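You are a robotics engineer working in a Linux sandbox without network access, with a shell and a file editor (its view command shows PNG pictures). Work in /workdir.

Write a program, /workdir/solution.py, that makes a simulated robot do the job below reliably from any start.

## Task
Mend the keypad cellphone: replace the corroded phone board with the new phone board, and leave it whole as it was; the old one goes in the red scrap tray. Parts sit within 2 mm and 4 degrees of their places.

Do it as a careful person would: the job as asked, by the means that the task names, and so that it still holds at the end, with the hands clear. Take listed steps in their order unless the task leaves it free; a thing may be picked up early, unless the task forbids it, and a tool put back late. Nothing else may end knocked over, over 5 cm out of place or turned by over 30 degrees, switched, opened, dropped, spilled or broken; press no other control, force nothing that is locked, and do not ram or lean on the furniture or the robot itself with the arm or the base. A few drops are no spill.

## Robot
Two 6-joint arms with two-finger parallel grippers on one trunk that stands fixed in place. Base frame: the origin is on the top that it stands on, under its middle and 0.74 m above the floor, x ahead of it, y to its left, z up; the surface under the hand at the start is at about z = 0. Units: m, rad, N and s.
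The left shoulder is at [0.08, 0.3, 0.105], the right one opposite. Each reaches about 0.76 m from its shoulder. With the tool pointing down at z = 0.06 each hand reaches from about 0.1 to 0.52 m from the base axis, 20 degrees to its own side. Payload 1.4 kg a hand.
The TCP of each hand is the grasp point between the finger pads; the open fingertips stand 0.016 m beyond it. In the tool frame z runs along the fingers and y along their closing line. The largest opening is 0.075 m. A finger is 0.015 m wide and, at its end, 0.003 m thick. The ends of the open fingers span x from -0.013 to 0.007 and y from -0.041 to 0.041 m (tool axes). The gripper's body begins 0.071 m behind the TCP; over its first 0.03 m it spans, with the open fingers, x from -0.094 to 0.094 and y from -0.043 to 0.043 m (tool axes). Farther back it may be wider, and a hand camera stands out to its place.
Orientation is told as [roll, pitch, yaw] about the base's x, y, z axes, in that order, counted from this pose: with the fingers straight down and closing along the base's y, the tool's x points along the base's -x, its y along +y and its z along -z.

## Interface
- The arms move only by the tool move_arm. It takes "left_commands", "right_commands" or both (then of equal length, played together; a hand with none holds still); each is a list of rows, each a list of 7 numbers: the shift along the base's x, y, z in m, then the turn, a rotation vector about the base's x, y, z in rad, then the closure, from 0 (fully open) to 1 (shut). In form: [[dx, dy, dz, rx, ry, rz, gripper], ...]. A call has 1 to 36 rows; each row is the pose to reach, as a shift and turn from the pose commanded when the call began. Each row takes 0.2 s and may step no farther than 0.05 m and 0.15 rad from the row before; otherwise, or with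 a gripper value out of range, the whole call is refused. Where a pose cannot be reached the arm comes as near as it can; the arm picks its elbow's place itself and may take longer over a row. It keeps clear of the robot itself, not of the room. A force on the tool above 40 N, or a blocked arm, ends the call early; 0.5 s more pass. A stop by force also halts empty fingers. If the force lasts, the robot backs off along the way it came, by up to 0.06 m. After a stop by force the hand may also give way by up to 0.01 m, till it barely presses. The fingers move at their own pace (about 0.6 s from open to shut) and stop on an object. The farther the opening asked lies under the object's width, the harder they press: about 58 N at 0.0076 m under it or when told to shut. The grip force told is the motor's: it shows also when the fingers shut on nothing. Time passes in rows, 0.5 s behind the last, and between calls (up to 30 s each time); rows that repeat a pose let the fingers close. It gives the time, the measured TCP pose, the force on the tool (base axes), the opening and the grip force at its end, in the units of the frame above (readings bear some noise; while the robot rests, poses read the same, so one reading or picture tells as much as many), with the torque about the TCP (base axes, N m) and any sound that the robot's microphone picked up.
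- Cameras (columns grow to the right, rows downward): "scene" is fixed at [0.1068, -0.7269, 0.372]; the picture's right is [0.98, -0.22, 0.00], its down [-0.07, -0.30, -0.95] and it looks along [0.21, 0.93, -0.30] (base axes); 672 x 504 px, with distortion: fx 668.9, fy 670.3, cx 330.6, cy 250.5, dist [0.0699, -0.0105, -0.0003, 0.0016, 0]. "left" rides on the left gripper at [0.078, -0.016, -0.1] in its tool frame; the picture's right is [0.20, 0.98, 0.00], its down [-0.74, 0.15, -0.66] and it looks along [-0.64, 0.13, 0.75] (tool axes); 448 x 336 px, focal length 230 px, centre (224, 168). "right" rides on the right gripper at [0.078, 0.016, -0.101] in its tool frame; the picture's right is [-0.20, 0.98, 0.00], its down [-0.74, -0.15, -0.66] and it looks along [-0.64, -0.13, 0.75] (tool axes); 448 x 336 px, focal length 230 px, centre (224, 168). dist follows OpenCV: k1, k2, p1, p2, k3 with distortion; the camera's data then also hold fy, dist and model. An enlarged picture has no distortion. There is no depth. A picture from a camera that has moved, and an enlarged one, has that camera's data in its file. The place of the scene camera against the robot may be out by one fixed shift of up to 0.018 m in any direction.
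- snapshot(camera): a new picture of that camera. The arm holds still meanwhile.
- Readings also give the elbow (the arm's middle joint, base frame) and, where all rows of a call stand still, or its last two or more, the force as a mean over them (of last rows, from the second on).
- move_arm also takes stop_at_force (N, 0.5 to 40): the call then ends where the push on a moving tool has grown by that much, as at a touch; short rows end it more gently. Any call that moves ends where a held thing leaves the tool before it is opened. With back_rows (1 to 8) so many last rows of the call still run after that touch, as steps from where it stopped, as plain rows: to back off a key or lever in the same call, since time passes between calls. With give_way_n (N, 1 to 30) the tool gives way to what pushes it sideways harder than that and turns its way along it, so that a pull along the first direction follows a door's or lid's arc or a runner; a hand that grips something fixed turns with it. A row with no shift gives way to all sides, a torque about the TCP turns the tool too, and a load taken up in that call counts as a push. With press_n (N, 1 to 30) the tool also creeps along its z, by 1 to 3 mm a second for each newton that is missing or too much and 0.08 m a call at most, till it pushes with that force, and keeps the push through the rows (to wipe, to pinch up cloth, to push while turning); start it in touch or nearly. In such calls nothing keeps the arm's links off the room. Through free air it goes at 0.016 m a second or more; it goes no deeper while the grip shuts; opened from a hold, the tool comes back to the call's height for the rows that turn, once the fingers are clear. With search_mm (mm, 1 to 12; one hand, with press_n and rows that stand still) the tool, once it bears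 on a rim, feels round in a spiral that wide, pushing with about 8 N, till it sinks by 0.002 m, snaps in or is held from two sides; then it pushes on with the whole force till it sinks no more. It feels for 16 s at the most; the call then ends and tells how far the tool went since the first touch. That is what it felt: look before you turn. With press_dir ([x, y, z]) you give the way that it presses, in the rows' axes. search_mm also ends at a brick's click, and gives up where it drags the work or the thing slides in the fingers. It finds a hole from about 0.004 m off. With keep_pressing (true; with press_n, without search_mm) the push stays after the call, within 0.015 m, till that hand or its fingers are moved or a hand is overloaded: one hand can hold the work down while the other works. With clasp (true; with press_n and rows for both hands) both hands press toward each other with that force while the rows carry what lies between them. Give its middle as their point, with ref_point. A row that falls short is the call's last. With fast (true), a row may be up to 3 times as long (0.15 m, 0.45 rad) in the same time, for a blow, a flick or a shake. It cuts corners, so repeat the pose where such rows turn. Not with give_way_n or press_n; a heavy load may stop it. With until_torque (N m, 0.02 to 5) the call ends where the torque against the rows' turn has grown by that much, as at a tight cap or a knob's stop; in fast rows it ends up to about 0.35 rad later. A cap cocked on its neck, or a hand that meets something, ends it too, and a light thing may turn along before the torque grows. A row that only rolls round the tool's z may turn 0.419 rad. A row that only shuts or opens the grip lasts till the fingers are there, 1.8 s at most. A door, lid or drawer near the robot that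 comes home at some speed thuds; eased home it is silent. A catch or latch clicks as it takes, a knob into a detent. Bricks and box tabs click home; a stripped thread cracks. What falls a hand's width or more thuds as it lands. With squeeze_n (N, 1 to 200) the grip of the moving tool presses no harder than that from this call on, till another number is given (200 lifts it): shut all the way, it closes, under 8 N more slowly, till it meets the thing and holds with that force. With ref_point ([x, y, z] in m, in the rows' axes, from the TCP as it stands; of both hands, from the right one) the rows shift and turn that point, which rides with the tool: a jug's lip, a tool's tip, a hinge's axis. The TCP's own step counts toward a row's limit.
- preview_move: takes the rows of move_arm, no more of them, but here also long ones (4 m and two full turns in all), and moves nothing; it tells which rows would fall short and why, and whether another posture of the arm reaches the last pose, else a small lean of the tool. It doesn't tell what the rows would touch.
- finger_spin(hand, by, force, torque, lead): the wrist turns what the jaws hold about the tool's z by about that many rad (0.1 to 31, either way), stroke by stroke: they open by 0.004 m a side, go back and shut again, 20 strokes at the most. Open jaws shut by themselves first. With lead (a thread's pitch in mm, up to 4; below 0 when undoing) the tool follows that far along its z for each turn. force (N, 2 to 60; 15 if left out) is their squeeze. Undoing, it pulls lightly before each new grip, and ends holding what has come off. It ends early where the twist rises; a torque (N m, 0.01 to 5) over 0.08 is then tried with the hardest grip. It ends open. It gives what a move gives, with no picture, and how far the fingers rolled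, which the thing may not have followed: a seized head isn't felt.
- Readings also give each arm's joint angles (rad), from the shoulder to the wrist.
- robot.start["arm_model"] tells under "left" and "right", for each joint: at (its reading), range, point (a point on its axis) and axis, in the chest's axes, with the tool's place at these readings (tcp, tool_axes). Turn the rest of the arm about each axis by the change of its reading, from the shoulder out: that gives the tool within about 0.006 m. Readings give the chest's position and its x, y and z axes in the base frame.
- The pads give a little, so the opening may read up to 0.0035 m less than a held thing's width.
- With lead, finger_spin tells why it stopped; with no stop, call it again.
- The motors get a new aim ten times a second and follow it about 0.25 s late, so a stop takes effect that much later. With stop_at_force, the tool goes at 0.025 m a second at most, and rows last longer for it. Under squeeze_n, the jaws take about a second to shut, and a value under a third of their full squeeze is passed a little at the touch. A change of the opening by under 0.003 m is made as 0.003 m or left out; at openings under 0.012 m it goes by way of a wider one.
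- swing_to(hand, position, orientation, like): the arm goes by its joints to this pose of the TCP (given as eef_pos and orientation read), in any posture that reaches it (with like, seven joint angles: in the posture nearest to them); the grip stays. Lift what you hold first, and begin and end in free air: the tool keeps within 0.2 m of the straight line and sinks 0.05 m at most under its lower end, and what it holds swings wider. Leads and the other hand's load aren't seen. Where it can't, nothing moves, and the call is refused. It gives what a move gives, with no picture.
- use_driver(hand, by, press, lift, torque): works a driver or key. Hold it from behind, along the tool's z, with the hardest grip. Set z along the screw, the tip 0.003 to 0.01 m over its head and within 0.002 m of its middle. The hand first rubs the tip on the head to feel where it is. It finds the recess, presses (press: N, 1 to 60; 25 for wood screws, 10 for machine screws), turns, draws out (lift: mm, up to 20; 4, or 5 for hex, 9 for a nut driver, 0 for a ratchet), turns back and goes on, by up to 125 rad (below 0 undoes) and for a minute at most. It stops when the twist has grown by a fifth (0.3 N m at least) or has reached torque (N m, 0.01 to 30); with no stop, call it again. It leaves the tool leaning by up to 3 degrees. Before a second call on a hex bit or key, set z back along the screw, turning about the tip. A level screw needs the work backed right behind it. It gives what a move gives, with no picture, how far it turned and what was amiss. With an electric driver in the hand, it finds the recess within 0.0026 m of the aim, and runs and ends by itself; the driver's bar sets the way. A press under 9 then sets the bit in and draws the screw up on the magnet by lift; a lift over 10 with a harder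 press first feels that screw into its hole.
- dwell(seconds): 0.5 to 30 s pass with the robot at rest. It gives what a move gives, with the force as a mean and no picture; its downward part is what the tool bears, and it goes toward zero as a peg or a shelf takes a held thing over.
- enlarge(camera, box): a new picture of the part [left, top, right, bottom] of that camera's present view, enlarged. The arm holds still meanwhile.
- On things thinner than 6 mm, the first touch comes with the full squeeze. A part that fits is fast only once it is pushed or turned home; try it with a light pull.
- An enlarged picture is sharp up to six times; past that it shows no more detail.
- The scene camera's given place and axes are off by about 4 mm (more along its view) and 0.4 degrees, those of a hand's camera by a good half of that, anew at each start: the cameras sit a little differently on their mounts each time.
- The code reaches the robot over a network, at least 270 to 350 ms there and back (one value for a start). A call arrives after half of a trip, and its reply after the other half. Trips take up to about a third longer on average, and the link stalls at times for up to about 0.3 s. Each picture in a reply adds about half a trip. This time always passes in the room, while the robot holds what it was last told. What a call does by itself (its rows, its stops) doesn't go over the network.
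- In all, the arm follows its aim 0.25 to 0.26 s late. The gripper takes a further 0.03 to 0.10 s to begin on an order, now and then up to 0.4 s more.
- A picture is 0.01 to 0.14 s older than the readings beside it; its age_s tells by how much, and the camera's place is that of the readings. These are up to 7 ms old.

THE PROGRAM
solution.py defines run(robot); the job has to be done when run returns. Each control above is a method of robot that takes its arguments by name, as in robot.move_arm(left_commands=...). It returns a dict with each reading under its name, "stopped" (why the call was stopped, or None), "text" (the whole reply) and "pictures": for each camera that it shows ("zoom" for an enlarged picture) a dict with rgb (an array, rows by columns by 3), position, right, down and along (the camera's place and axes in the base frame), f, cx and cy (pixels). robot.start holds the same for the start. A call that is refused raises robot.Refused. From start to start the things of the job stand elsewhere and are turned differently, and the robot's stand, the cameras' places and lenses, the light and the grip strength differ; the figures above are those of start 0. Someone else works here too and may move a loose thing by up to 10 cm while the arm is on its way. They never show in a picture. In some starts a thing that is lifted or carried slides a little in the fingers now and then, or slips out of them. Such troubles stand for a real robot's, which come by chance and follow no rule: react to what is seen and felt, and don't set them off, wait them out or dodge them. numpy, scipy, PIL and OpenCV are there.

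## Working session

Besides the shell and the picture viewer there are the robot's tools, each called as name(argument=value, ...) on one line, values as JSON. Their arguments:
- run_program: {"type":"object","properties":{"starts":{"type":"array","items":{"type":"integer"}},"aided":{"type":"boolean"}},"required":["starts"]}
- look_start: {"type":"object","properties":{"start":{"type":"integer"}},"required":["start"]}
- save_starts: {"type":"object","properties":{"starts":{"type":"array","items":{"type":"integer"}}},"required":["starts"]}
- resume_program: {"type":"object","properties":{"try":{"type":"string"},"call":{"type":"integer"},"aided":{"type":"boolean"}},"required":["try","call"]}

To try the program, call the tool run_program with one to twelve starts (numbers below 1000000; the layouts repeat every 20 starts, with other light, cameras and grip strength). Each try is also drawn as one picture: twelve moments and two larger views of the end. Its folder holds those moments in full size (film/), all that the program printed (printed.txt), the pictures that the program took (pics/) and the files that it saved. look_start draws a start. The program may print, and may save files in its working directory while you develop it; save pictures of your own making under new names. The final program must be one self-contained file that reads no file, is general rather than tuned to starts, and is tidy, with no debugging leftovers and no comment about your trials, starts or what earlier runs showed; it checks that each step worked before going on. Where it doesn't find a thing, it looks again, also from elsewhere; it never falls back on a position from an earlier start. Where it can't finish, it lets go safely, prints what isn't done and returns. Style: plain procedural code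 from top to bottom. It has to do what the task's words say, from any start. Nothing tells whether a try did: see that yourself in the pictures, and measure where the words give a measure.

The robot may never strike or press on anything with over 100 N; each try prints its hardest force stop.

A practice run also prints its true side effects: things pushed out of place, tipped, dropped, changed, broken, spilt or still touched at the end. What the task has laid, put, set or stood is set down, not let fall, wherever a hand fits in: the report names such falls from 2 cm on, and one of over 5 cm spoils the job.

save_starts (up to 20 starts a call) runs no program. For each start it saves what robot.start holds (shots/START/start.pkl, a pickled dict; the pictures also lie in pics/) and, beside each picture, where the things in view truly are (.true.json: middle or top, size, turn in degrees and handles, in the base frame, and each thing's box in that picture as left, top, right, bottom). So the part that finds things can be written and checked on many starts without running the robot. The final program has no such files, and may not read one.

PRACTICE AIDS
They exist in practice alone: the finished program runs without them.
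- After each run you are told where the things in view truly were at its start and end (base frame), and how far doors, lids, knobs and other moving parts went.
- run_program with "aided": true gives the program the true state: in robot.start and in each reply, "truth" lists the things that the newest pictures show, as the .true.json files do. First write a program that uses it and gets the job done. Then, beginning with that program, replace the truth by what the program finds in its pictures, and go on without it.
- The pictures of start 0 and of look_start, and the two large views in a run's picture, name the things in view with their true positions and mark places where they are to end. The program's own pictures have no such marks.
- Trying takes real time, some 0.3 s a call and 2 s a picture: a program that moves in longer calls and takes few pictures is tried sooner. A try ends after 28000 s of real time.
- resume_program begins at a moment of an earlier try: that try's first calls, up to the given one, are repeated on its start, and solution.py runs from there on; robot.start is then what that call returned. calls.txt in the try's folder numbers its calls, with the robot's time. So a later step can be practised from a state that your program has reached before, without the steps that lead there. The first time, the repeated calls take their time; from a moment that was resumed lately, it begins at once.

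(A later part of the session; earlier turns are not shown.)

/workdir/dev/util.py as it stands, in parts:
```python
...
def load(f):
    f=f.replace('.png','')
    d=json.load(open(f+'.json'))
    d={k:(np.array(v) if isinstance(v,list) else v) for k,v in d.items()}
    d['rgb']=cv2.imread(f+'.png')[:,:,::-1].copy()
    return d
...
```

```bash
cd /workdir; cat dev/e5.py; cat dev/ba.py dev/util.py dev/mont.py; ls runs 2>/dev/null; ls -d */
```

```text
import pickle
np.set_printoptions(precision=4, suppress=True, linewidth=200)
def scene_zoom(robot, P, w):
    p = robot.start['pictures']['scene']; u = pixels(p, apply(inv(camera_pose(p)), P))
    return robot.enlarge(camera='scene', box=[float(x) for x in (u[0]-w/2, u[1]-w*3/8, u[0]+w/2, u[1]+w*3/8)])

def body(robot):
    arm = make_hand(robot, 'left')
    c = truth(robot.start)['blue back cover']['centre']
    W = flat(c[0], c[1], 0, -np.pi/2)
    RIG = rig(D)
    travel(arm, [above(W, -0.04, 0.10)], hold=3); relax(arm)
    W = measure(arm, W, RIG, rng=60)
    travel(arm, [above(W, -0.02, 0.075)]); settle(arm, above(W, -0.02, 0.075), verbose=True); relax(arm)
    W = measure(arm, W, RIG)
    travel(arm, [above(W, -0.015, 0.058)], step=0.01); settle(arm, above(W, -0.015, 0.058), verbose=True); relax(arm)
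    W = measure(arm, W, RIG)
    G = above(W, -0.015, 0.0405)
    travel(arm, [G], step=0.006); settle(arm, G, verbose=True); relax(arm)
    W = measure(arm, W, RIG); status(arm, 'at grip', W)
    play(arm, [arm['qc']] * 4, grip=1.0); status(arm, 'gripped', W)
    picture(arm, [0, 0, 448, 336])
    scene_zoom(robot, W[:3, 3] + [0, 0, .03], 150)
    q = arm['q'].copy(); T0 = tool_pose(arm)
    for i in range(1, 12):
        q1 = reach(arm, as_read(arm, flat(0, 0, 0.006 * i) @ T0), q)
        play(arm, [q1 + BAND * np.clip((q1 - q) / .003, -1, 1)]); status(arm, 'pull', W)
        if tool_pose(arm)[2, 3] > T0[2, 3] + 0.02: break
    picture(arm, [0, 0, 448, 336])
    scene_zoom(robot, W[:3, 3] + [0, 0, .03], 150)
    P = flat(0.26, 0.33, 0, -np.pi/2)
    travel(arm, [above(W, -0.015, 0.085), above(P, -0.015, 0.07), above(P, -0.015, 0.035)]); status(arm, 'over', P)
    travel(arm, [above(P, -0.015, 0.017)], step=0.005); status(arm, 'down', P)
    play(arm, [arm['qc']] * 4, grip=0.0)
    travel(arm, [above(P, -0.015, 0.08)]); picture(arm, [112, 20, 336, 188])
    scene_zoom(robot, W[:3, 3] + [0, 0, .02], 130)
    scene_zoom(robot, P[:3, 3], 130)
    for x, z, yaw, box in ((-0.03, 0.075, 0, [100, 0, 380, 210]), (0.0, 0.06, 0, [100, 0, 380, 210]), (-0.025, 0.075, 0.7, [80, 30, 380, 255]), (-0.025, 0.075, 1.5, [60, 30, 400, 285]), (-0.025, 0.075, -0.6, [80, 30, 380, 255])):
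        travel(arm, [flat(0, 0, 0.085 - tool_pose(arm)[2, 3]) @ tool_pose(arm), above(W @ flat(0, 0, 0, yaw), x, 0.085), above(W @ flat(0, 0, 0, yaw), x, z)], hold=3); relax(arm)
        picture(arm, box)
    print(truth(arm['reply']))

def run(robot):
    try: body(robot)
    finally: pickle.dump(LOG, open('log.pkl', 'wb'))
from util import load
from fit0 import *
from scipy.optimize import least_squares
def bundle(build,D,free,views,rounds=4,reach=(5,3,2.5,2),scalefix=None,sig=0.6):
    """views: list of dict(p,T,blockers,prior)"""
    D=dict(D); D0=dict(D)
    for rd in range(rounds):
        E,S=build(D); obs=[]
        for v in views:
            r=fit(v['p'],v['T'],E,S,v.get('bl',()),reaches=(reach[rd],2.5) if rd else (reach[0]+3,reach[0],2.5),prior=v.get('prior',(.02,.1)),ret=True)
            v['T']=r['T']; v['res']=r
            idx=np.where(visible(v['p'],r['T'],E,S,v.get('bl',())))[0]
            u,n,pos,st=search(v['p'],features(v['p']),r['T'],E[idx],reach[rd])
            sc=st*np.exp(-.5*(pos/(reach[rd]*.7))**2); k=sc.argmax(1); i=np.arange(len(idx)); ok=sc[i,k]>.1
            obs.append((idx[ok],(u+n*pos[i,k][:,None])[ok],n[ok],st[i,k][ok]))
        nf=len(free)
        def res(x,Ecache={}):
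            d=dict(D); d.update(zip(free,x[:nf]))
            key=tuple(x[:nf])
            if key not in Ecache: Ecache.clear(); Ecache[key]=build(d)[0]
            E=Ecache[key]; out=[]
            for j,(v,(idx,u,n,w)) in enumerate(zip(views,obs)):
                t=x[nf+6*j:nf+6*j+6]*1e-3*[1,1,1,10,10,10]
                out.append(((pixels(v['p'],apply(v['T']@twist(t),E[idx,:3]))-u)*n).sum(1)*np.sqrt(w))
                pr=v.get('prior',(.02,.1)); out.append(t/([pr[0]]*3+[pr[1]]*3))
            out.append((x[:nf]-[D0[k] for k in free])*0.5)
            return np.concatenate(out)
        x0=np.r_[[D[k] for k in free],np.zeros(6*len(views))]
        r=least_squares(res,x0,loss='cauchy',f_scale=sig,max_nfev=12,diff_step=None)
        D.update(zip(free,r.x[:nf]))
        for j,v in enumerate(views): v['T']=v['T']@twist(r.x[nf+6*j:nf+6*j+6]*1e-3*[1,1,1,10,10,10])
        print(rd,round(r.cost,1),{k:round(float(D[k]),2) for k in free},flush=True)
    return D
def sheet(views,build,D,fn,nc=2,size=(672,504)):
    E,S=build(D); ims=[]
    for v in views:
        r=fit(v['p'],v['T'],E,S,v.get('bl',()),reaches=(2,),ret=True,prior=v.get('prior',(.02,.1)))
        ims.append(cv2.resize(overlay(v['p'],r['T'],E,S,v.get('bl',()),res=r),size,interpolation=cv2.INTER_AREA))
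    while len(ims)%nc: ims.append(ims[0]*0)
    cv2.imwrite(fn,np.vstack([np.hstack(ims[i:i+nc]) for i in range(0,len(ims),nc)]))
import cv2,json,numpy as np,pickle
from scipy.spatial.transform import Rotation as Rot
np.set_printoptions(precision=4, suppress=True, linewidth=200)
def load(f):
    f=f.replace('.png','')
    d=json.load(open(f+'.json'))
    d={k:(np.array(v) if isinstance(v,list) else v) for k,v in d.items()}
    d['rgb']=cv2.imread(f+'.png')[:,:,::-1].copy()
    return d
def proj(pic, P):
    d = np.asarray(P, float) - pic['position']
    z = d @ pic['along']
    return np.stack([pic['cx'] + pic['f'] * (d @ pic['right']) / z, pic['cy'] + pic['f'] * (d @ pic['down']) / z], -1)
def boxpts(c,size,yaw):
    R=Rot.from_euler('z',yaw,degrees=True).as_matrix()
    P=np.array([[x,y,z] for z in(-.5,.5) for x,y in[(-.5,-.5),(.5,-.5),(.5,.5),(-.5,.5)]])*size
    return P@R.T+c
def drawbox(im,pic,P,k=1,col=(0,255,0)):
    u=(proj(pic,P)*k*16).astype(int)
    for a,b in [(0,1),(1,2),(2,3),(3,0),(4,5),(5,6),(6,7),(7,4),(0,4),(1,5),(2,6),(3,7)]:
        cv2.line(im,tuple(u[a]),tuple(u[b]),col,1,cv2.LINE_AA,4)
def ortho(pic,R,t,z,xr,yr,k=7,grid=True,gain=1.0):
    """object frame mm; R,t object->base (t in m)"""
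    xs=np.arange(xr[0]*k,xr[1]*k)/k; ys=np.arange(yr[1]*k,yr[0]*k,-1)/k
    X,Y=np.meshgrid(xs,ys)
    P=np.stack([X,Y,np.full_like(X,z)],-1)/1000@R.T+t
    u=(proj(pic,P)-.5).astype(np.float32)
    im=cv2.remap(pic['rgb'][:,:,::-1].copy(),u[...,0],u[...,1],cv2.INTER_CUBIC)
    im=np.clip(im*float(gain),0,255).astype(np.uint8)
    if grid:
        o=im.copy()
        for x in range(int(np.ceil(xr[0]/10))*10,xr[1],10):
            c=int(round((x-xr[0])*k)); cv2.line(o,(c,0),(c,o.shape[0]),(0,255,255),1); cv2.putText(im,str(x),(c+2,12),0,.4,(0,0,255),1); cv2.putText(o,str(x),(c+2,12),0,.4,(0,0,255),1)
        for y in range(int(np.ceil(yr[0]/10))*10,yr[1],10):
            c=int(round((yr[1]-y)*k)); cv2.line(o,(0,c),(o.shape[1],c),(0,255,255),1); cv2.putText(im,str(y),(2,c-2),0,.4,(0,0,255),1); cv2.putText(o,str(y),(2,c-2),0,.4,(0,0,255),1)
        im=cv2.addWeighted(im,.75,o,.25,0)
    return im
def Rz(d): return Rot.from_euler('z',d,degrees=True).as_matrix()
def back(pic,u,z):
    u=np.asarray(u,float)
    d=pic['along']+np.multiply.outer((u[...,0]-pic['cx'])/pic['f'],pic['right'])+np.multiply.outer((u[...,1]-pic['cy'])/pic['f'],pic['down'])
    return pic['position']+d*((z-pic['position'][2])/d[...,2])[...,None]
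import sys,cv2,numpy as np,os
out=sys.argv[1]; nc=int(sys.argv[2]); sc=float(sys.argv[3]); fs=sys.argv[4:]
ims=[]
for f in fs:
    im=cv2.imread(f)
    W,H=int(448*sc),int(336*sc)
    k=min(W/im.shape[1],H/im.shape[0])
    im2=cv2.resize(im,(int(im.shape[1]*k),int(im.shape[0]*k)),interpolation=cv2.INTER_AREA if k<1 else cv2.INTER_CUBIC)
    c=np.zeros((H,W,3),np.uint8); c[:im2.shape[0],:im2.shape[1]]=im2
    cv2.putText(c,'/'.join(f.split('/')[-3::2])[-26:],(4,14),0,0.45,(0,255,255),1)
    ims.append(c)
while len(ims)%nc: ims.append(np.zeros_like(ims[0]))
cv2.imwrite(out,np.vstack([np.hstack(ims[i:i+nc]) for i in range(0,len(ims),nc)]))
002_start1
003_start15
004_start15
005_start0
006_start4
007_start0
007_start4
008_start11
009_start18
010_start1
010_start18
011_start1
011_start18
dev/
pics/
runs/
shots/
start0/
```

```bash
cd /workdir; cat dev/e7.py; ls runs/009_start18 runs/009_start18/pics | head -80; python dev/mont.py pics/m1.png 3 1.2 runs/009_start18/pics/064_*.png runs/009_start18/pics/069_*.png runs/009_start18/pics/073_*.png runs/009_start18/pics/077_*.png runs/009_start18/pics/081_*.png runs/009_start18/pics/085_*.png runs/009_start18/pics/047_*.png runs/009_start18/pics/055_*.png runs/009_start18/pics/063_*.png
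```

```text
import pickle
np.set_printoptions(precision=4, suppress=True, linewidth=200)
def body(robot):
    arm = make_hand(robot, 'left')
    c = truth(robot.start)['blue back cover']['centre']
    W = flat(c[0], c[1], 0, -np.pi/2)
    travel(arm, [above(W, -0.03, 0.09)], hold=3); play(arm, [arm['q']] * 2)
    q0 = arm['q'].copy()
    rs = np.random.RandomState(1)
    for k in range(160):
        q = arm['q'].copy()
        s = np.where(rs.rand(6) < 0.5 + (q0 - q) * 20, 1, -1)
        A = s * (BAND + rs.uniform(-0.002, 0.024, 6)) * (rs.rand(6) < 0.6)
        play(arm, [q + A, q, q])
        LOG.append(('pulse', q, A, arm['q'].copy()))

def run(robot):
    try: body(robot)
    finally: pickle.dump(LOG, open('log.pkl', 'wb'))
runs/009_start18:
calls.txt
film
film.png
log.pkl
pics
printed.txt
solution.py

runs/009_start18/pics:
000_left.json
000_left.png
000_right.json
000_right.png
000_scene.json
000_scene.png
004_zoom.json
004_zoom.png
017_zoom.json
017_zoom.png
031_zoom.json
031_zoom.png
044_zoom.json
044_zoom.png
047_zoom.json
047_zoom.png
048_zoom.json
048_zoom.png
055_zoom.json
055_zoom.png
056_zoom.json
056_zoom.png
063_zoom.json
063_zoom.png
064_zoom.json
064_zoom.png
065_zoom.json
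065_zoom.png
069_zoom.json
069_zoom.png
073_zoom.json
073_zoom.png
077_zoom.json
077_zoom.png
081_zoom.json
081_zoom.png
085_zoom.json
085_zoom.png
```

View /workdir/pics/m1.png

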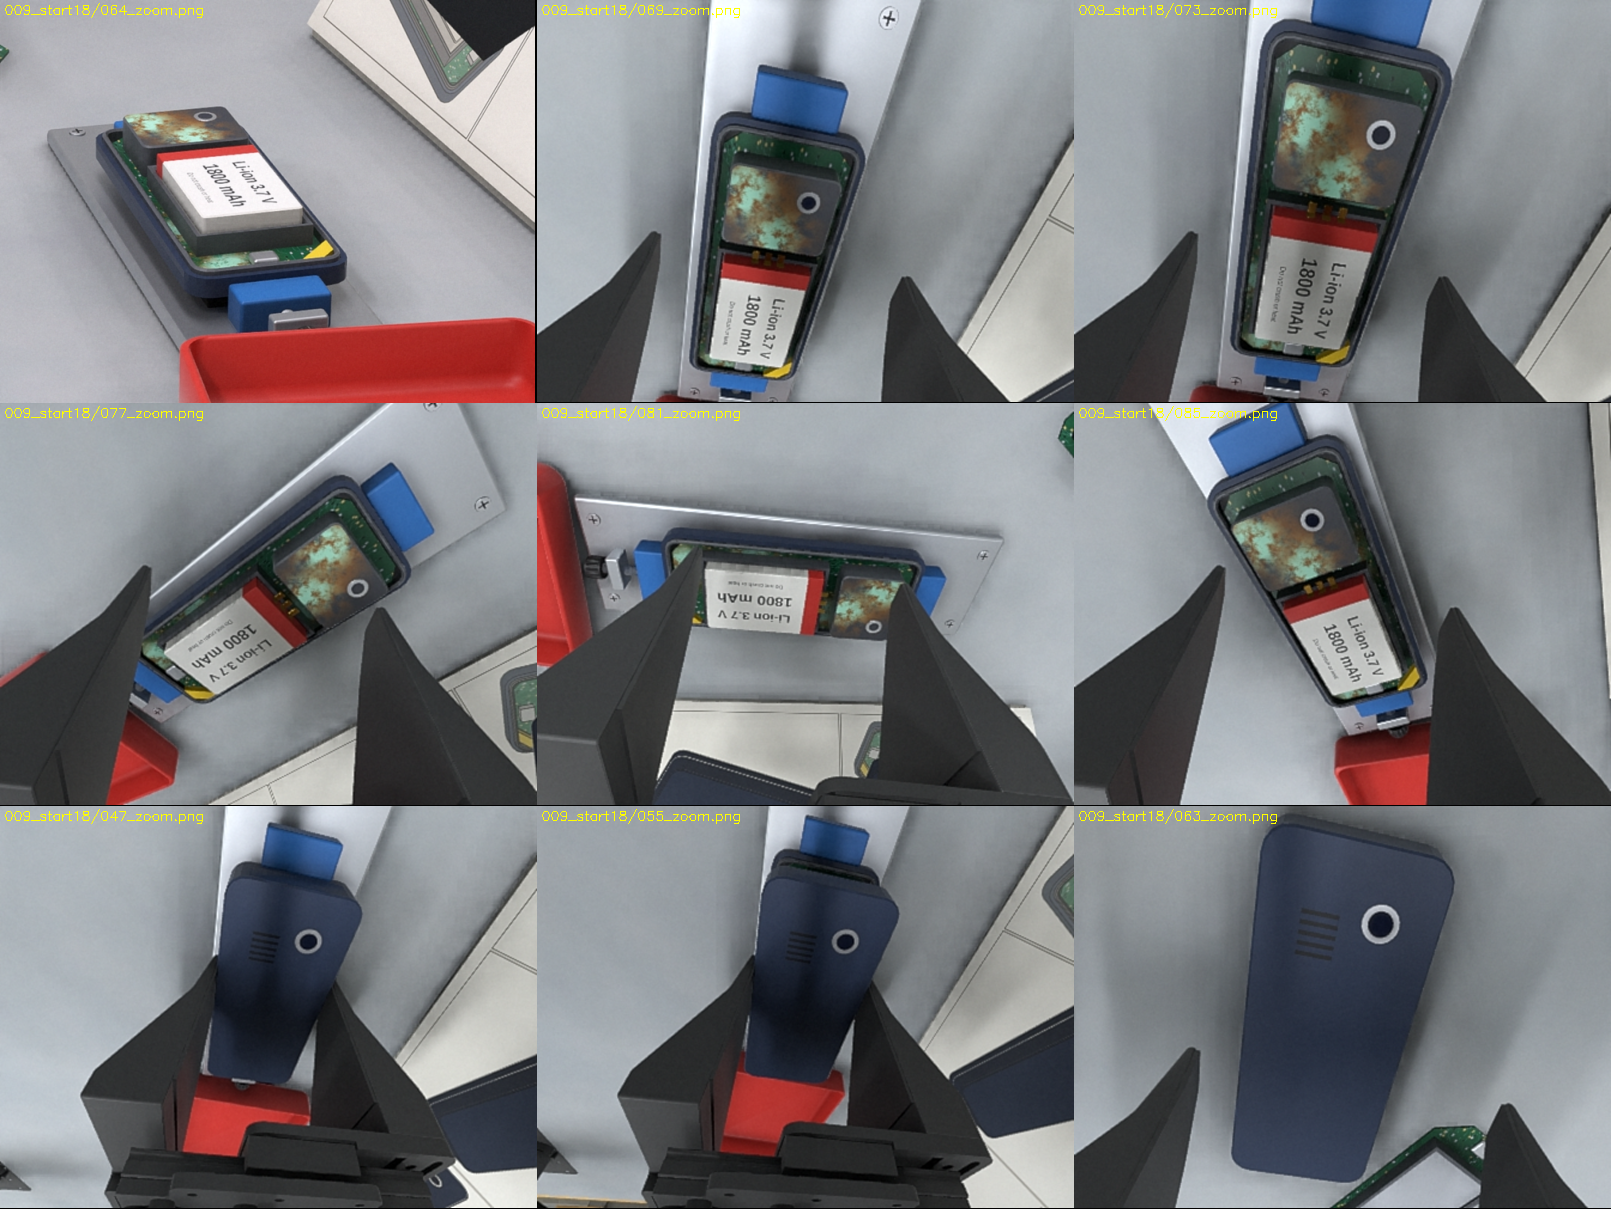

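View /workdir/start0/pics/000_scene.png

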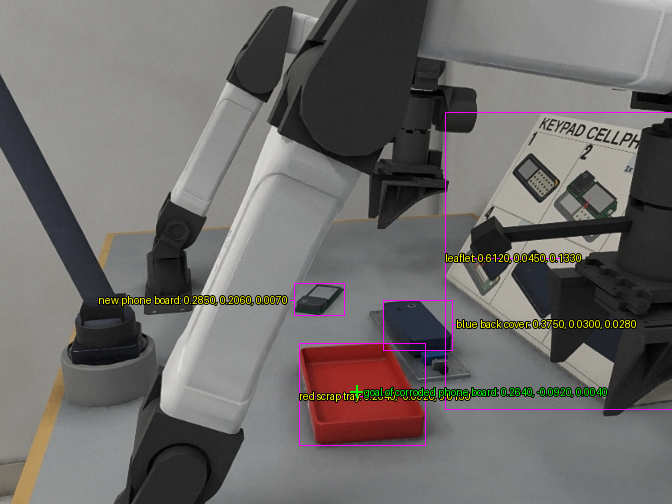

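```bash
cd /workdir; cat > dev/t10.py <<'E'
import pickle,numpy as np
np.set_printoptions(precision=1, suppress=True, linewidth=220)
for run in ('011_start1','011_start18'):
    L=[l for l in pickle.load(open(f'runs/{run}/log.pkl','rb')) if l[0]=='pulse']
    q=np.array([l[1] for l in L]);A=np.array([l[2] for l in L])*1000;d=(np.array([l[3] for l in L])-q)*1000
    print(run,q[0])
    for j in range(6):
        print(' joint',j,'zero: sd',d[A[:,j]==0,j].std().round(2))
        for s in(1,-1):
            k=np.where(A[:,j]*s>0)[0]; k=k[np.argsort(A[k,j]*s)]
            print('   ',s,' '.join(f'{A[i,j]*s:.0f}:{d[i,j]*s:.1f}' for i in k))
E
python dev/t10.py; cat > dev/t11.py <<'E'
import json,glob,pickle,numpy as np
for s in range(20):
    th={}
    for f in glob.glob(f'shots/{s}/pics/*.true.json'):
        t=json.load(open(f)); t=t['things'] if isinstance(t,dict) else t
        for x in t: th[x['name']]=x
    st=pickle.load(open(f'shots/{s}/start.pkl','rb'))
    def g(n):
        x=th.get(n)
        if not x: return n[:4]+' none'
        c=x.get('centre',x.get('top'))
        return f"({c[0]:.3f},{c[1]:.3f},{x.get('turn',x.get('turn_deg',x.get('yaw','?')))})"
    print(s,'ph',g('blue back cover'),'nb',g('new phone board'),'tray',g('red scrap tray'),'leaf',g('leaflet'),np.round(st['left_eef_pos'],2),np.round(st['arm_model']['left']['point'][0],3),[n for n in th if n not in('blue back cover','new phone board','red scrap tray','leaflet','scrap')])
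print(th['leaflet']); print(st['arm_model']['left'])
E
python dev/t11.py
```

```text
011_start1 [ 0.3  0.2  1.7  1.2  1.6 -1.3]
 joint 0 zero: sd 0.99
    1 5:2.3 6:0.5 9:-0.5 11:0.1 14:1.2 14:2.7 16:-0.3 16:2.6 17:1.5 17:-0.2 17:2.5 20:4.0 21:0.6 21:3.2 22:4.1 24:2.1 24:6.2 24:4.5 26:5.8 27:5.7 27:9.3 28:8.1 30:8.1 30:7.4 30:10.5
    -1 4:2.0 4:-0.5 4:-0.1 4:-1.9 5:-1.2 5:0.2 6:0.5 6:-2.3 6:1.1 7:0.8 7:1.5 8:0.0 8:1.6 8:0.5 8:-1.6 8:0.6 8:1.7 9:1.0 10:0.5 10:-0.7 10:1.3 10:0.2 10:1.6 11:1.8 11:0.0 11:-0.5 12:-0.0 12:-0.1 12:-0.6 12:-1.6 13:2.5 14:1.2 14:1.7 15:-0.0 16:0.5 17:1.6 17:4.7 17:4.6 19:0.7 19:3.5 19:2.3 19:0.4 19:4.1 20:3.3 20:0.0 20:4.2 20:1.7 20:-0.3 20:1.6 21:0.6 22:4.3 23:1.1 23:3.2 24:3.0 25:3.9 25:2.2 27:5.7 28:3.7 28:3.8 28:3.9 28:5.1 30:8.5
 joint 1 zero: sd 0.82
    1 25:0.3 26:1.2 30:-0.1 31:1.7 31:3.9 31:2.1 36:4.3 39:8.1 41:6.9 41:9.5 41:5.4 42:7.9 43:6.9 45:6.9
    -1 21:-2.1 21:-0.3 21:1.0 22:1.3 22:0.5 23:0.5 23:-0.4 23:0.1 23:-0.1 23:-0.3 23:-0.4 23:-0.4 24:0.4 24:0.8 24:0.1 24:-0.2 25:0.5 25:-0.3 25:-0.3 25:-0.6 26:0.0 28:-0.3 28:-0.6 29:-0.0 29:1.0 29:0.6 29:0.5 29:-1.4 30:0.8 30:2.8 31:0.1 31:0.6 31:0.4 32:1.0 32:1.5 32:0.8 33:1.2 35:-0.2 35:-0.3 35:0.1 35:0.9 35:1.3 36:1.5 36:-0.3 36:3.9 37:0.7 37:1.6 37:0.6 38:-0.1 38:2.3 38:0.1 38:1.8 40:-0.7 40:-0.4 41:3.6 41:0.2 41:0.2 41:0.2 41:-1.3 41:1.0 42:1.0 42:-0.9 43:3.7 43:1.7 43:0.2 43:0.8 43:1.0 43:0.6 44:1.1 44:5.1 44:0.5 45:2.5 45:3.1 46:0.9 46:2.5
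 joint 2 zero: sd 1.02
    1 14:0.0 16:-1.0 16:-0.4 16:-0.4 17:-0.1 17:1.2 18:0.4 19:0.9 19:1.1 19:1.5 19:-0.3 20:0.8 21:-0.5 22:6.4 22:-1.6 22:-0.6 23:0.4 23:0.8 24:-0.0 24:1.5 25:-0.2 27:1.2 32:4.9 33:9.4 33:4.4 34:0.1 34:3.8 35:7.2 35:5.4 37:3.0 37:4.7 37:6.0 37:3.5 39:12.1 40:5.9
    -1 14:0.3 14:2.0 15:0.3 15:-0.5 15:-2.6 15:-0.4 16:-0.7 16:-1.1 16:0.2 17:-0.9 18:-0.4 18:1.5 18:0.3 19:-0.5 19:-0.1 19:0.1 19:0.1 19:0.7 20:-0.2 20:0.1 21:-0.7 21:2.2 21:-1.6 22:-1.2 22:1.5 22:1.8 23:-0.1 23:-0.1 24:1.5 24:0.9 24:-0.2 25:0.8 26:-1.8 26:1.1 26:0.4 27:-1.5 28:0.7 28:-0.7 29:2.2 29:1.4 30:0.3 30:0.2 30:1.7 31:2.4 32:-1.7 32:0.8 33:-0.5 33:1.6 33:-1.4 33:1.3 33:8.0 34:2.2 34:1.7 34:-0.7 34:0.9 35:3.6 36:0.5 36:5.7 36:-0.9 36:3.9 37:3.2 37:0.6 38:9.9 39:-0.3 39:-2.1 39:2.7 40:10.9 40:0.3
 joint 3 zero: sd 0.99
    1 17:-0.0 17:2.0 17:0.1 18:0.3 19:-0.3 20:0.9 20:-0.5 20:-0.8 21:1.4 22:-2.0 23:0.3 25:1.0 25:0.4 26:0.6 26:0.7 27:1.1 27:0.1 29:-2.0 32:-0.4 33:0.6 34:4.9 36:2.3 38:2.1 38:7.6 40:2.6 40:6.5 40:5.7 40:2.7 40:5.2 40:1.5 41:2.0 42:0.0 42:1.4 42:2.6 42:2.7
    -1 16:-0.2 16:0.2 17:-0.5 17:-1.9 17:-0.6 17:-0.9 17:0.8 18:-0.7 18:0.8 18:-0.7 18:-0.4 19:-1.1 19:2.5 20:-0.2 20:0.3 20:-0.8 21:1.9 21:1.6 22:-0.1 22:0.7 22:-0.2 22:-0.1 24:0.1 24:-0.2 25:-0.5 25:0.1 26:0.5 26:0.5 26:2.2 27:1.3 27:0.6 28:-0.5 28:-0.4 28:0.0 29:1.9 30:0.0 30:1.6 30:-0.6 31:1.7 32:2.1 32:2.0 32:-0.0 32:-0.1 32:2.1 33:-0.8 33:2.4 34:1.5 35:0.3 36:1.9 36:0.3 38:0.2 39:2.2 39:2.0 40:1.6 40:2.5 40:2.6 40:3.4 40:1.5 41:4.2 41:3.7 41:4.1
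 joint 4 zero: sd 0.74
    1 16:0.0 16:-0.7 17:1.4 18:0.1 18:0.0 18:-1.0 19:0.2 19:1.1 20:0.3 20:-0.0 20:1.9 20:0.0 20:0.2 22:0.0 22:0.4 22:0.0 23:1.1 23:-0.2 23:-0.2 23:0.0 24:0.1 24:0.0 24:-0.2 25:-0.0 26:-0.7 26:0.4 26:0.2 26:-0.2 27:0.0 27:0.3 27:0.2 28:0.0 28:-0.2 28:-0.1 29:-0.5 30:0.5 30:1.4 31:1.0 31:1.0 31:0.1 32:-0.1 32:0.1 32:1.2 35:-0.8 35:2.4 36:1.9 36:2.3 37:1.0 37:2.6 37:2.4 37:0.9 39:2.4 39:3.9 39:1.5 40:5.2 41:3.0
    -1 16:0.0 16:0.2 16:1.9 17:0.8 17:0.3 17:0.5 18:1.1 19:0.3 20:-0.0 21:-0.0 21:0.2 22:-0.5 22:1.9 23:-0.0 25:-0.6 26:-0.5 27:0.5 28:0.0 28:1.8 29:0.0 30:-0.5 30:-0.8 31:0.9 31:-0.3 32:2.0 33:1.9 33:1.6 33:1.6 34:1.7 34:1.0 34:1.0 34:2.0 35:2.0 36:5.1 37:1.3 37:3.7 38:1.5 38:3.4 39:2.4 39:1.7 39:1.4 39:2.5 40:1.3
 joint 5 zero: sd 0.82
    1 12:0.6 12:-0.6 13:0.2 14:1.3 14:-0.2 15:0.4 15:-0.6 17:-1.6 18:1.8 19:-1.8 21:-0.0 21:-2.6 21:3.6 21:0.8 22:1.2 22:0.6 23:2.3 24:2.5 24:2.7 25:1.9 25:-1.6 25:-0.6 25:1.6 26:0.6 28:3.2 28:1.9 29:0.1 29:-0.2 29:5.4 30:3.1 30:5.5 30:2.2 31:3.5 32:4.7 32:3.5 33:6.2 33:6.6 34:2.0 34:4.4 35:2.7 35:3.5 35:1.0 36:5.8 36:4.8 36:5.2
    -1 13:-0.1 13:0.7 13:0.6 13:0.1 13:-1.4 14:0.7 14:-0.3 15:-0.7 15:0.5 15:0.4 16:1.0 16:-1.0 16:-0.0 17:2.3 17:-0.1 18:0.0 20:1.5 20:1.5 21:0.8 22:1.2 22:-0.0 22:2.9 22:0.3 22:0.9 23:-0.8 25:1.5 25:6.8 26:1.5 26:0.2 27:1.5 27:1.3 27:2.3 27:-0.4 27:2.7 28:-1.0 29:3.7 29:3.5 30:0.8 30:5.6 31:4.9 33:2.3 33:0.9 34:2.6 34:5.1 35:5.3 35:5.8 35:4.4 36:5.0 36:6.2 38:5.4
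011_start18 [ 0.6  0.5  1.4  1.3  1.6 -0.9]
 joint 0 zero: sd 0.83
    1 4:0.5 5:-0.0 6:-0.5 9:-1.1 10:1.3 11:2.1 11:-1.0 14:0.1 14:-0.4 16:0.8 17:0.8 17:-1.5 19:1.5 20:0.7 21:0.9 21:1.1 22:1.6 23:2.6 23:2.6 24:1.9 24:1.1 24:3.9 27:3.6 27:2.1 28:3.1 30:6.1 30:6.9 30:6.1
    -1 4:-0.4 4:-0.6 4:-0.4 5:-0.1 5:0.4 6:-0.7 6:-1.4 6:0.3 7:1.0 7:0.2 8:0.6 8:1.8 8:0.2 8:-0.4 8:0.6 8:-0.3 9:1.5 10:-0.3 10:-1.6 10:0.3 10:-1.6 11:0.6 11:-0.5 12:1.3 12:1.4 12:0.4 12:-0.2 13:1.4 14:-0.8 14:1.3 15:-0.2 16:0.1 16:0.4 17:-0.3 17:0.8 17:1.4 17:-0.7 19:1.2 19:0.3 19:-1.1 19:2.7 20:1.4 20:-0.3 20:0.0 20:0.7 20:1.5 20:-1.9 21:0.2 22:0.9 24:1.1 25:1.4 25:2.6 26:2.1 27:2.0 28:1.4 28:1.4 28:3.4 28:5.0 30:4.9
 joint 1 zero: sd 0.93
    1 26:-1.5 29:1.6 31:-1.1 31:0.3 36:6.0 38:1.5 39:2.9 41:-0.7 41:5.6 42:6.5 43:0.4 45:5.6
    -1 21:-0.2 21:-0.7 21:1.5 22:0.7 22:-0.5 23:-0.1 23:0.7 23:0.8 23:-0.1 23:1.6 23:-0.7 23:-1.2 24:-0.9 24:-0.7 24:-0.3 24:-0.9 25:0.8 25:0.2 25:-0.0 25:0.5 25:1.2 26:-1.0 28:-1.6 28:1.1 29:-0.8 29:-0.4 29:-0.9 29:1.7 30:1.4 30:-0.5 30:0.6 31:0.3 31:1.2 31:0.2 31:-0.3 32:-0.2 32:0.4 32:-0.5 33:0.4 35:0.1 35:0.5 35:1.0 35:-0.3 35:-1.3 36:1.2 36:0.8 36:-2.1 37:-0.7 37:-2.4 37:0.6 38:-0.5 38:-0.2 38:0.9 40:0.6 40:1.0 41:-0.5 41:1.6 41:2.1 41:0.7 41:-0.8 41:-0.6 41:-0.1 42:1.2 42:2.1 43:0.7 43:0.2 43:0.3 43:0.7 43:0.4 43:0.3 44:-1.4 44:1.4 44:-0.8 45:-0.5 45:-0.0 46:-0.6 46:1.3
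 joint 2 zero: sd 1.34
    1 14:0.4 15:-0.5 16:0.7 16:2.1 16:-0.4 17:-1.0 17:-1.0 18:-1.5 19:1.6 19:1.6 19:0.8 20:-0.7 20:-0.6 21:-0.9 21:0.6 22:-1.6 22:-0.4 22:-0.9 24:3.5 24:4.7 25:-0.6 27:1.7 30:-0.4 30:1.0 32:2.8 33:-0.4 33:6.3 33:0.8 33:1.7 34:-1.2 34:6.4 34:4.9 35:8.4 35:2.5 36:3.8 37:9.6 37:4.2 37:6.5 37:10.1 39:9.7 39:4.7 39:3.6 40:3.1 40:3.3
    -1 14:2.1 14:-0.7 15:-0.9 15:1.2 15:2.3 16:-1.0 16:-0.3 16:0.7 17:-1.2 18:0.3 18:-0.6 18:1.2 19:-0.4 19:-0.5 19:-2.4 19:-1.8 19:0.8 19:-0.1 20:-1.2 21:1.2 21:3.6 22:0.5 22:-1.7 22:0.8 23:-1.3 23:0.4 23:2.1 23:0.3 24:-1.5 24:2.5 24:0.1 25:2.4 26:-1.3 26:0.0 26:0.0 27:6.5 28:2.4 28:1.1 29:0.7 29:-0.2 30:-2.0 31:3.6 32:4.5 32:-0.3 33:4.1 33:4.0 33:8.3 34:4.0 34:0.6 34:1.0 35:-1.3 36:5.8 36:5.5 36:1.2 37:7.9 37:1.6 38:4.1 39:6.1 40:6.3
 joint 3 zero: sd 1.45
    1 17:1.1 17:0.3 18:-0.3 19:0.1 20:2.4 20:-1.9 21:1.4 22:1.4 23:1.1 25:-1.7 26:1.1 27:-1.7 27:0.5 30:0.9 32:0.3 33:0.2 34:2.0 38:1.0 38:-0.6 40:-0.2 40:5.8 40:2.1 40:0.7 40:-0.8 40:3.1 41:4.9 42:1.0 42:-0.3 42:0.1 42:3.6
    -1 16:-1.2 16:-1.0 17:0.3 17:1.1 17:-0.7 17:-1.8 17:0.0 17:2.6 18:0.5 18:-0.7 18:1.2 18:-0.2 19:-1.4 19:-0.6 20:0.9 20:-1.1 20:1.4 20:-0.8 21:0.3 21:0.7 22:-1.6 22:1.8 22:2.3 22:-0.5 24:-1.0 24:0.5 25:0.1 25:-2.3 25:2.2 26:-0.0 26:0.5 26:-0.7 26:-1.3 27:2.7 27:-0.4 28:-1.5 28:-0.4 28:-1.5 29:-1.2 29:2.3 30:0.5 30:2.3 31:0.6 32:-3.1 32:-0.1 32:-0.0 32:0.8 32:2.6 33:0.8 33:0.5 34:1.0 35:-1.5 36:-0.7 36:1.9 36:1.4 38:0.6 39:-1.3 39:2.5 40:1.1 40:-0.6 40:2.6 40:-1.1 40:1.4 41:0.3 41:2.7 41:-0.1
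 joint 4 zero: sd 0.78
    1 16:0.9 16:1.2 17:-0.1 17:-0.3 18:1.0 18:-0.0 18:0.1 19:-0.4 19:-0.4 20:-0.6 20:1.0 20:0.0 20:0.0 20:-0.8 22:-0.2 22:-0.6 22:-1.6 23:-0.4 23:0.6 24:0.9 24:0.9 24:-1.2 25:0.1 26:1.1 26:0.4 27:0.1 27:1.1 27:-0.0 28:1.6 28:0.2 29:1.6 30:2.0 31:2.4 31:0.0 31:1.5 32:1.6 32:2.6 32:0.0 33:2.2 35:2.6 36:4.1 37:4.0 37:4.1 37:2.0 39:4.0 39:3.8 40:4.7 41:5.8
    -1 16:-1.5 16:0.1 16:0.4 17:-0.4 17:0.1 18:-0.5 19:-0.3 20:0.9 21:0.3 21:1.7 22:-0.0 22:1.2 23:1.9 23:0.1 23:-0.0 25:1.2 26:-0.4 26:0.4 26:-0.4 27:-0.0 28:0.7 28:1.2 28:0.8 29:-0.0 30:-0.0 30:-0.5 30:-1.1 31:0.2 31:0.5 32:1.4 33:1.6 33:2.1 34:1.4 34:0.4 34:2.0 34:2.8 35:0.6 35:2.8 36:4.6 36:2.1 37:2.8 37:2.8 37:2.4 38:3.3 38:2.7 39:3.4 39:0.7 39:2.0 39:4.3 39:1.2 40:3.5
 joint 5 zero: sd 0.86
    1 12:-0.4 12:-0.2 13:1.4 14:0.6 15:2.4 17:1.3 18:-0.5 19:-0.2 21:-1.0 21:0.8 21:0.4 21:0.6 22:-0.4 22:0.4 22:2.7 24:0.2 24:0.3 25:2.4 25:3.7 25:1.7 25:-0.2 26:3.1 28:2.0 29:-0.2 29:4.4 29:4.4 30:3.9 30:4.0 31:4.6 32:2.8 33:4.6 33:3.9 34:4.4 34:5.7 35:6.6 35:9.8 36:7.9 36:6.6 36:6.7
    -1 13:1.4 13:0.0 13:0.1 13:0.4 13:0.5 14:-0.6 14:1.0 14:0.7 15:0.4 15:0.2 15:-0.8 15:0.7 16:-1.6 16:-0.5 16:-1.1 17:1.1 17:-0.0 18:-0.5 20:1.5 20:0.2 21:2.0 22:-0.0 22:1.4 22:0.2 22:1.2 23:-0.8 23:0.6 25:1.5 25:2.8 26:1.8 26:-0.7 27:2.0 27:3.1 27:-0.1 27:0.6 27:1.9 28:1.3 28:3.5 29:3.2 29:3.8 30:2.9 30:3.3 30:4.1 31:5.1 32:2.0 33:4.4 33:3.9 34:4.6 34:2.0 35:6.3 35:6.9 35:4.8 35:6.0 36:4.9 36:6.2 38:3.2
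0 ph (0.375,0.030,-90.0) nb (0.285,0.206,59.0) tray (0.264,-0.092,-95.0) leaf (0.612,0.045,-87.0) [0.4  0.29 0.11] [ 0.06   0.3   -0.041] []
1 ph (0.375,0.230,-90.0) nb (0.245,0.451,40.0) tray (0.324,0.042,-101.0) leaf (0.607,0.268,-93.0) [0.4  0.29 0.12] [ 0.06   0.3   -0.041] []
2 ph (0.375,-0.020,-90.0) nb (0.318,0.179,-8.0) tray (0.388,-0.221,-99.0) leaf (0.608,-0.164,-93.0) [0.4  0.29 0.11] [ 0.06   0.3   -0.041] []
3 ph (0.375,0.080,-90.0) nb (0.352,0.289,-114.0) tray (0.254,-0.140,-95.0) leaf (0.585,0.026,-87.0) [0.4  0.29 0.12] [ 0.06   0.3   -0.041] []
4 ph (0.375,0.080,-90.0) nb (0.458,0.208,-72.0) tray (0.281,-0.175,-65.0) leaf (0.624,0.060,-90.0) [0.4  0.29 0.12] [ 0.06   0.3   -0.041] []
5 ph (0.375,0.080,-90.0) nb (0.219,0.069,-112.0) tray (0.344,-0.132,-67.0) leaf (0.580,0.052,-86.0) [0.4  0.29 0.12] [ 0.06   0.3   -0.041] []
6 ph (0.375,-0.020,-90.0) nb (0.338,0.173,-110.0) tray (0.315,-0.221,-93.0) leaf (0.589,-0.021,-81.0) [0.4  0.29 0.12] [ 0.06   0.3   -0.041] []
7 ph (0.325,0.180,-90.0) nb (0.164,0.220,3.0) tray (0.363,-0.110,-70.0) leaf (0.572,0.105,-90.0) [0.4  0.29 0.12] [ 0.06   0.3   -0.041] []
8 ph (0.325,0.080,-90.0) nb (0.385,0.203,-13.0) tray (0.334,-0.162,-115.0) leaf (0.562,0.086,-90.0) [0.4  0.29 0.12] [ 0.06   0.3   -0.041] []
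9 ph (0.275,0.080,-90.0) nb (0.151,0.175,-121.0) tray (0.252,-0.135,-110.0) leaf (0.471,-0.026,-88.0) [0.4  0.29 0.12] [ 0.06   0.3   -0.041] []
10 ph (0.375,-0.020,-90.0) nb (0.192,0.173,102.0) tray (0.444,-0.309,-97.0) leaf (0.560,0.076,-102.0) [0.4  0.29 0.11] [ 0.06   0.3   -0.041] []
11 ph (0.375,0.080,-90.0) nb (0.242,0.236,6.0) tray (0.292,-0.183,-113.0) leaf (0.592,0.136,-94.0) [0.4  0.29 0.12] [ 0.06   0.3   -0.041] []
12 ph (0.275,0.130,-90.0) nb (0.177,0.367,-109.0) tray (0.258,-0.156,-68.0) leaf (0.513,0.053,-89.0) [0.4  0.29 0.12] [ 0.06   0.3   -0.041] []
13 ph (0.325,0.130,-90.0) nb (0.238,0.209,74.0) tray (0.317,-0.068,-101.0) leaf (0.522,0.084,-89.0) [0.4  0.29 0.11] [ 0.06   0.3   -0.041] []
14 ph (0.375,0.180,-90.0) nb (0.227,0.139,25.0) tray (0.435,-0.097,-111.0) leaf (0.596,0.240,-93.0) [0.4  0.29 0.12] [ 0.06   0.3   -0.041] []
15 ph (0.375,0.080,-90.0) nb (0.502,0.358,25.0) tray (0.362,-0.196,-126.0) leaf (0.582,-0.051,-91.0) [0.4  0.29 0.12] [ 0.06   0.3   -0.041] []
16 ph (0.375,0.130,-90.0) nb (0.374,0.340,-58.0) tray (0.328,-0.111,-124.0) leaf (0.582,0.183,-97.0) [0.4  0.29 0.11] [ 0.06   0.3   -0.041] []
17 ph (0.375,0.130,-90.0) nb (0.278,0.130,-101.0) tray (0.406,-0.123,-110.0) leaf (0.553,0.216,-98.0) [0.4  0.29 0.11] [ 0.06   0.3   -0.041] []
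18 ph (0.375,0.080,-90.0) nb (0.304,0.243,60.0) tray (0.375,-0.116,-96.0) leaf (0.581,0.064,-87.0) [0.4  0.29 0.12] [ 0.06   0.3   -0.041] []
19 ph (0.375,0.180,-90.0) nb (0.280,0.469,-173.0) tray (0.302,-0.098,-57.0) leaf (0.576,0.218,-85.0) [0.4  0.29 0.12] [ 0.06   0.3   -0.041] []
{'name': 'leaflet', 'centre': [0.576, 0.218, 0.133], 'size': [0.42, 0.193, 0.265], 'yaw': -85.0, 'tilt': 0, 'foot_top_z': [0.0, 0.265], 'box': [0, 122, 323, 336]}
{'at': [0.01169, 0.43441, 0.0, 1.33134, 1.37008, 1.55474, 0.01902], 'range': [[-2.58309, 3.01942], [-1.53589, 2.05949], [0.0, 0.0], [0.03491, 3.05433], [-1.53589, 1.53589], [0.03491, 3.10669], [-2.05949, 2.05949]], 'point': [[0.06, 0.3, -0.0409], [0.08, 0.2997, 0.0], [0.08, 0.2997, 0.0], [0.1911, 0.2984, 0.2395], [0.4431, 0.2955, 0.2509], [0.483, 0.2951, 0.1771], [0.4437, 0.295, 0.1416]], 'axis': [[0.0, 0.0, -1.0], [0.0117, 0.9999, 0.0], [0.0, 0.0, 0.0], [0.0117, 0.9999, 0.0], [0.0117, 0.9999, 0.0], [0.9999, -0.0117, 0.0057], [-0.0055, 0.0161, 0.9999]], 'slides': [False, False, False, False, False, False, False], 'tcp': [0.4004, 0.2925, 0.0104], 'tool_axes': [[-1.0, -0.0073, -0.0054], [-0.0072, 0.9998, -0.0161], [0.0055, -0.0161, -0.9999]]}
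```

```bash
cd /workdir; python - <<'E'
import cv2,numpy as np
ims=[]
for n in ('073','085'):
    im=cv2.imread(f'runs/009_start18/pics/{n}_zoom.png')[:,70:330]
    im=(255*(im/255.)**0.65).astype(np.uint8)
    ims.append(cv2.resize(im,None,fx=3.2,fy=3.2,interpolation=cv2.INTER_CUBIC))
cv2.imwrite('pics/a.png',np.hstack(ims))
im=cv2.imread(f'runs/009_start18/pics/064_zoom.png'); print(im.shape)
im=(255*(im/255.)**0.65).astype(np.uint8)
cv2.imwrite('pics/b.png',cv2.resize(im[100:450,80:480],None,fx=3.2,fy=3.2,interpolation=cv2.INTER_CUBIC))
E
```

```text
(506, 672, 3)
```

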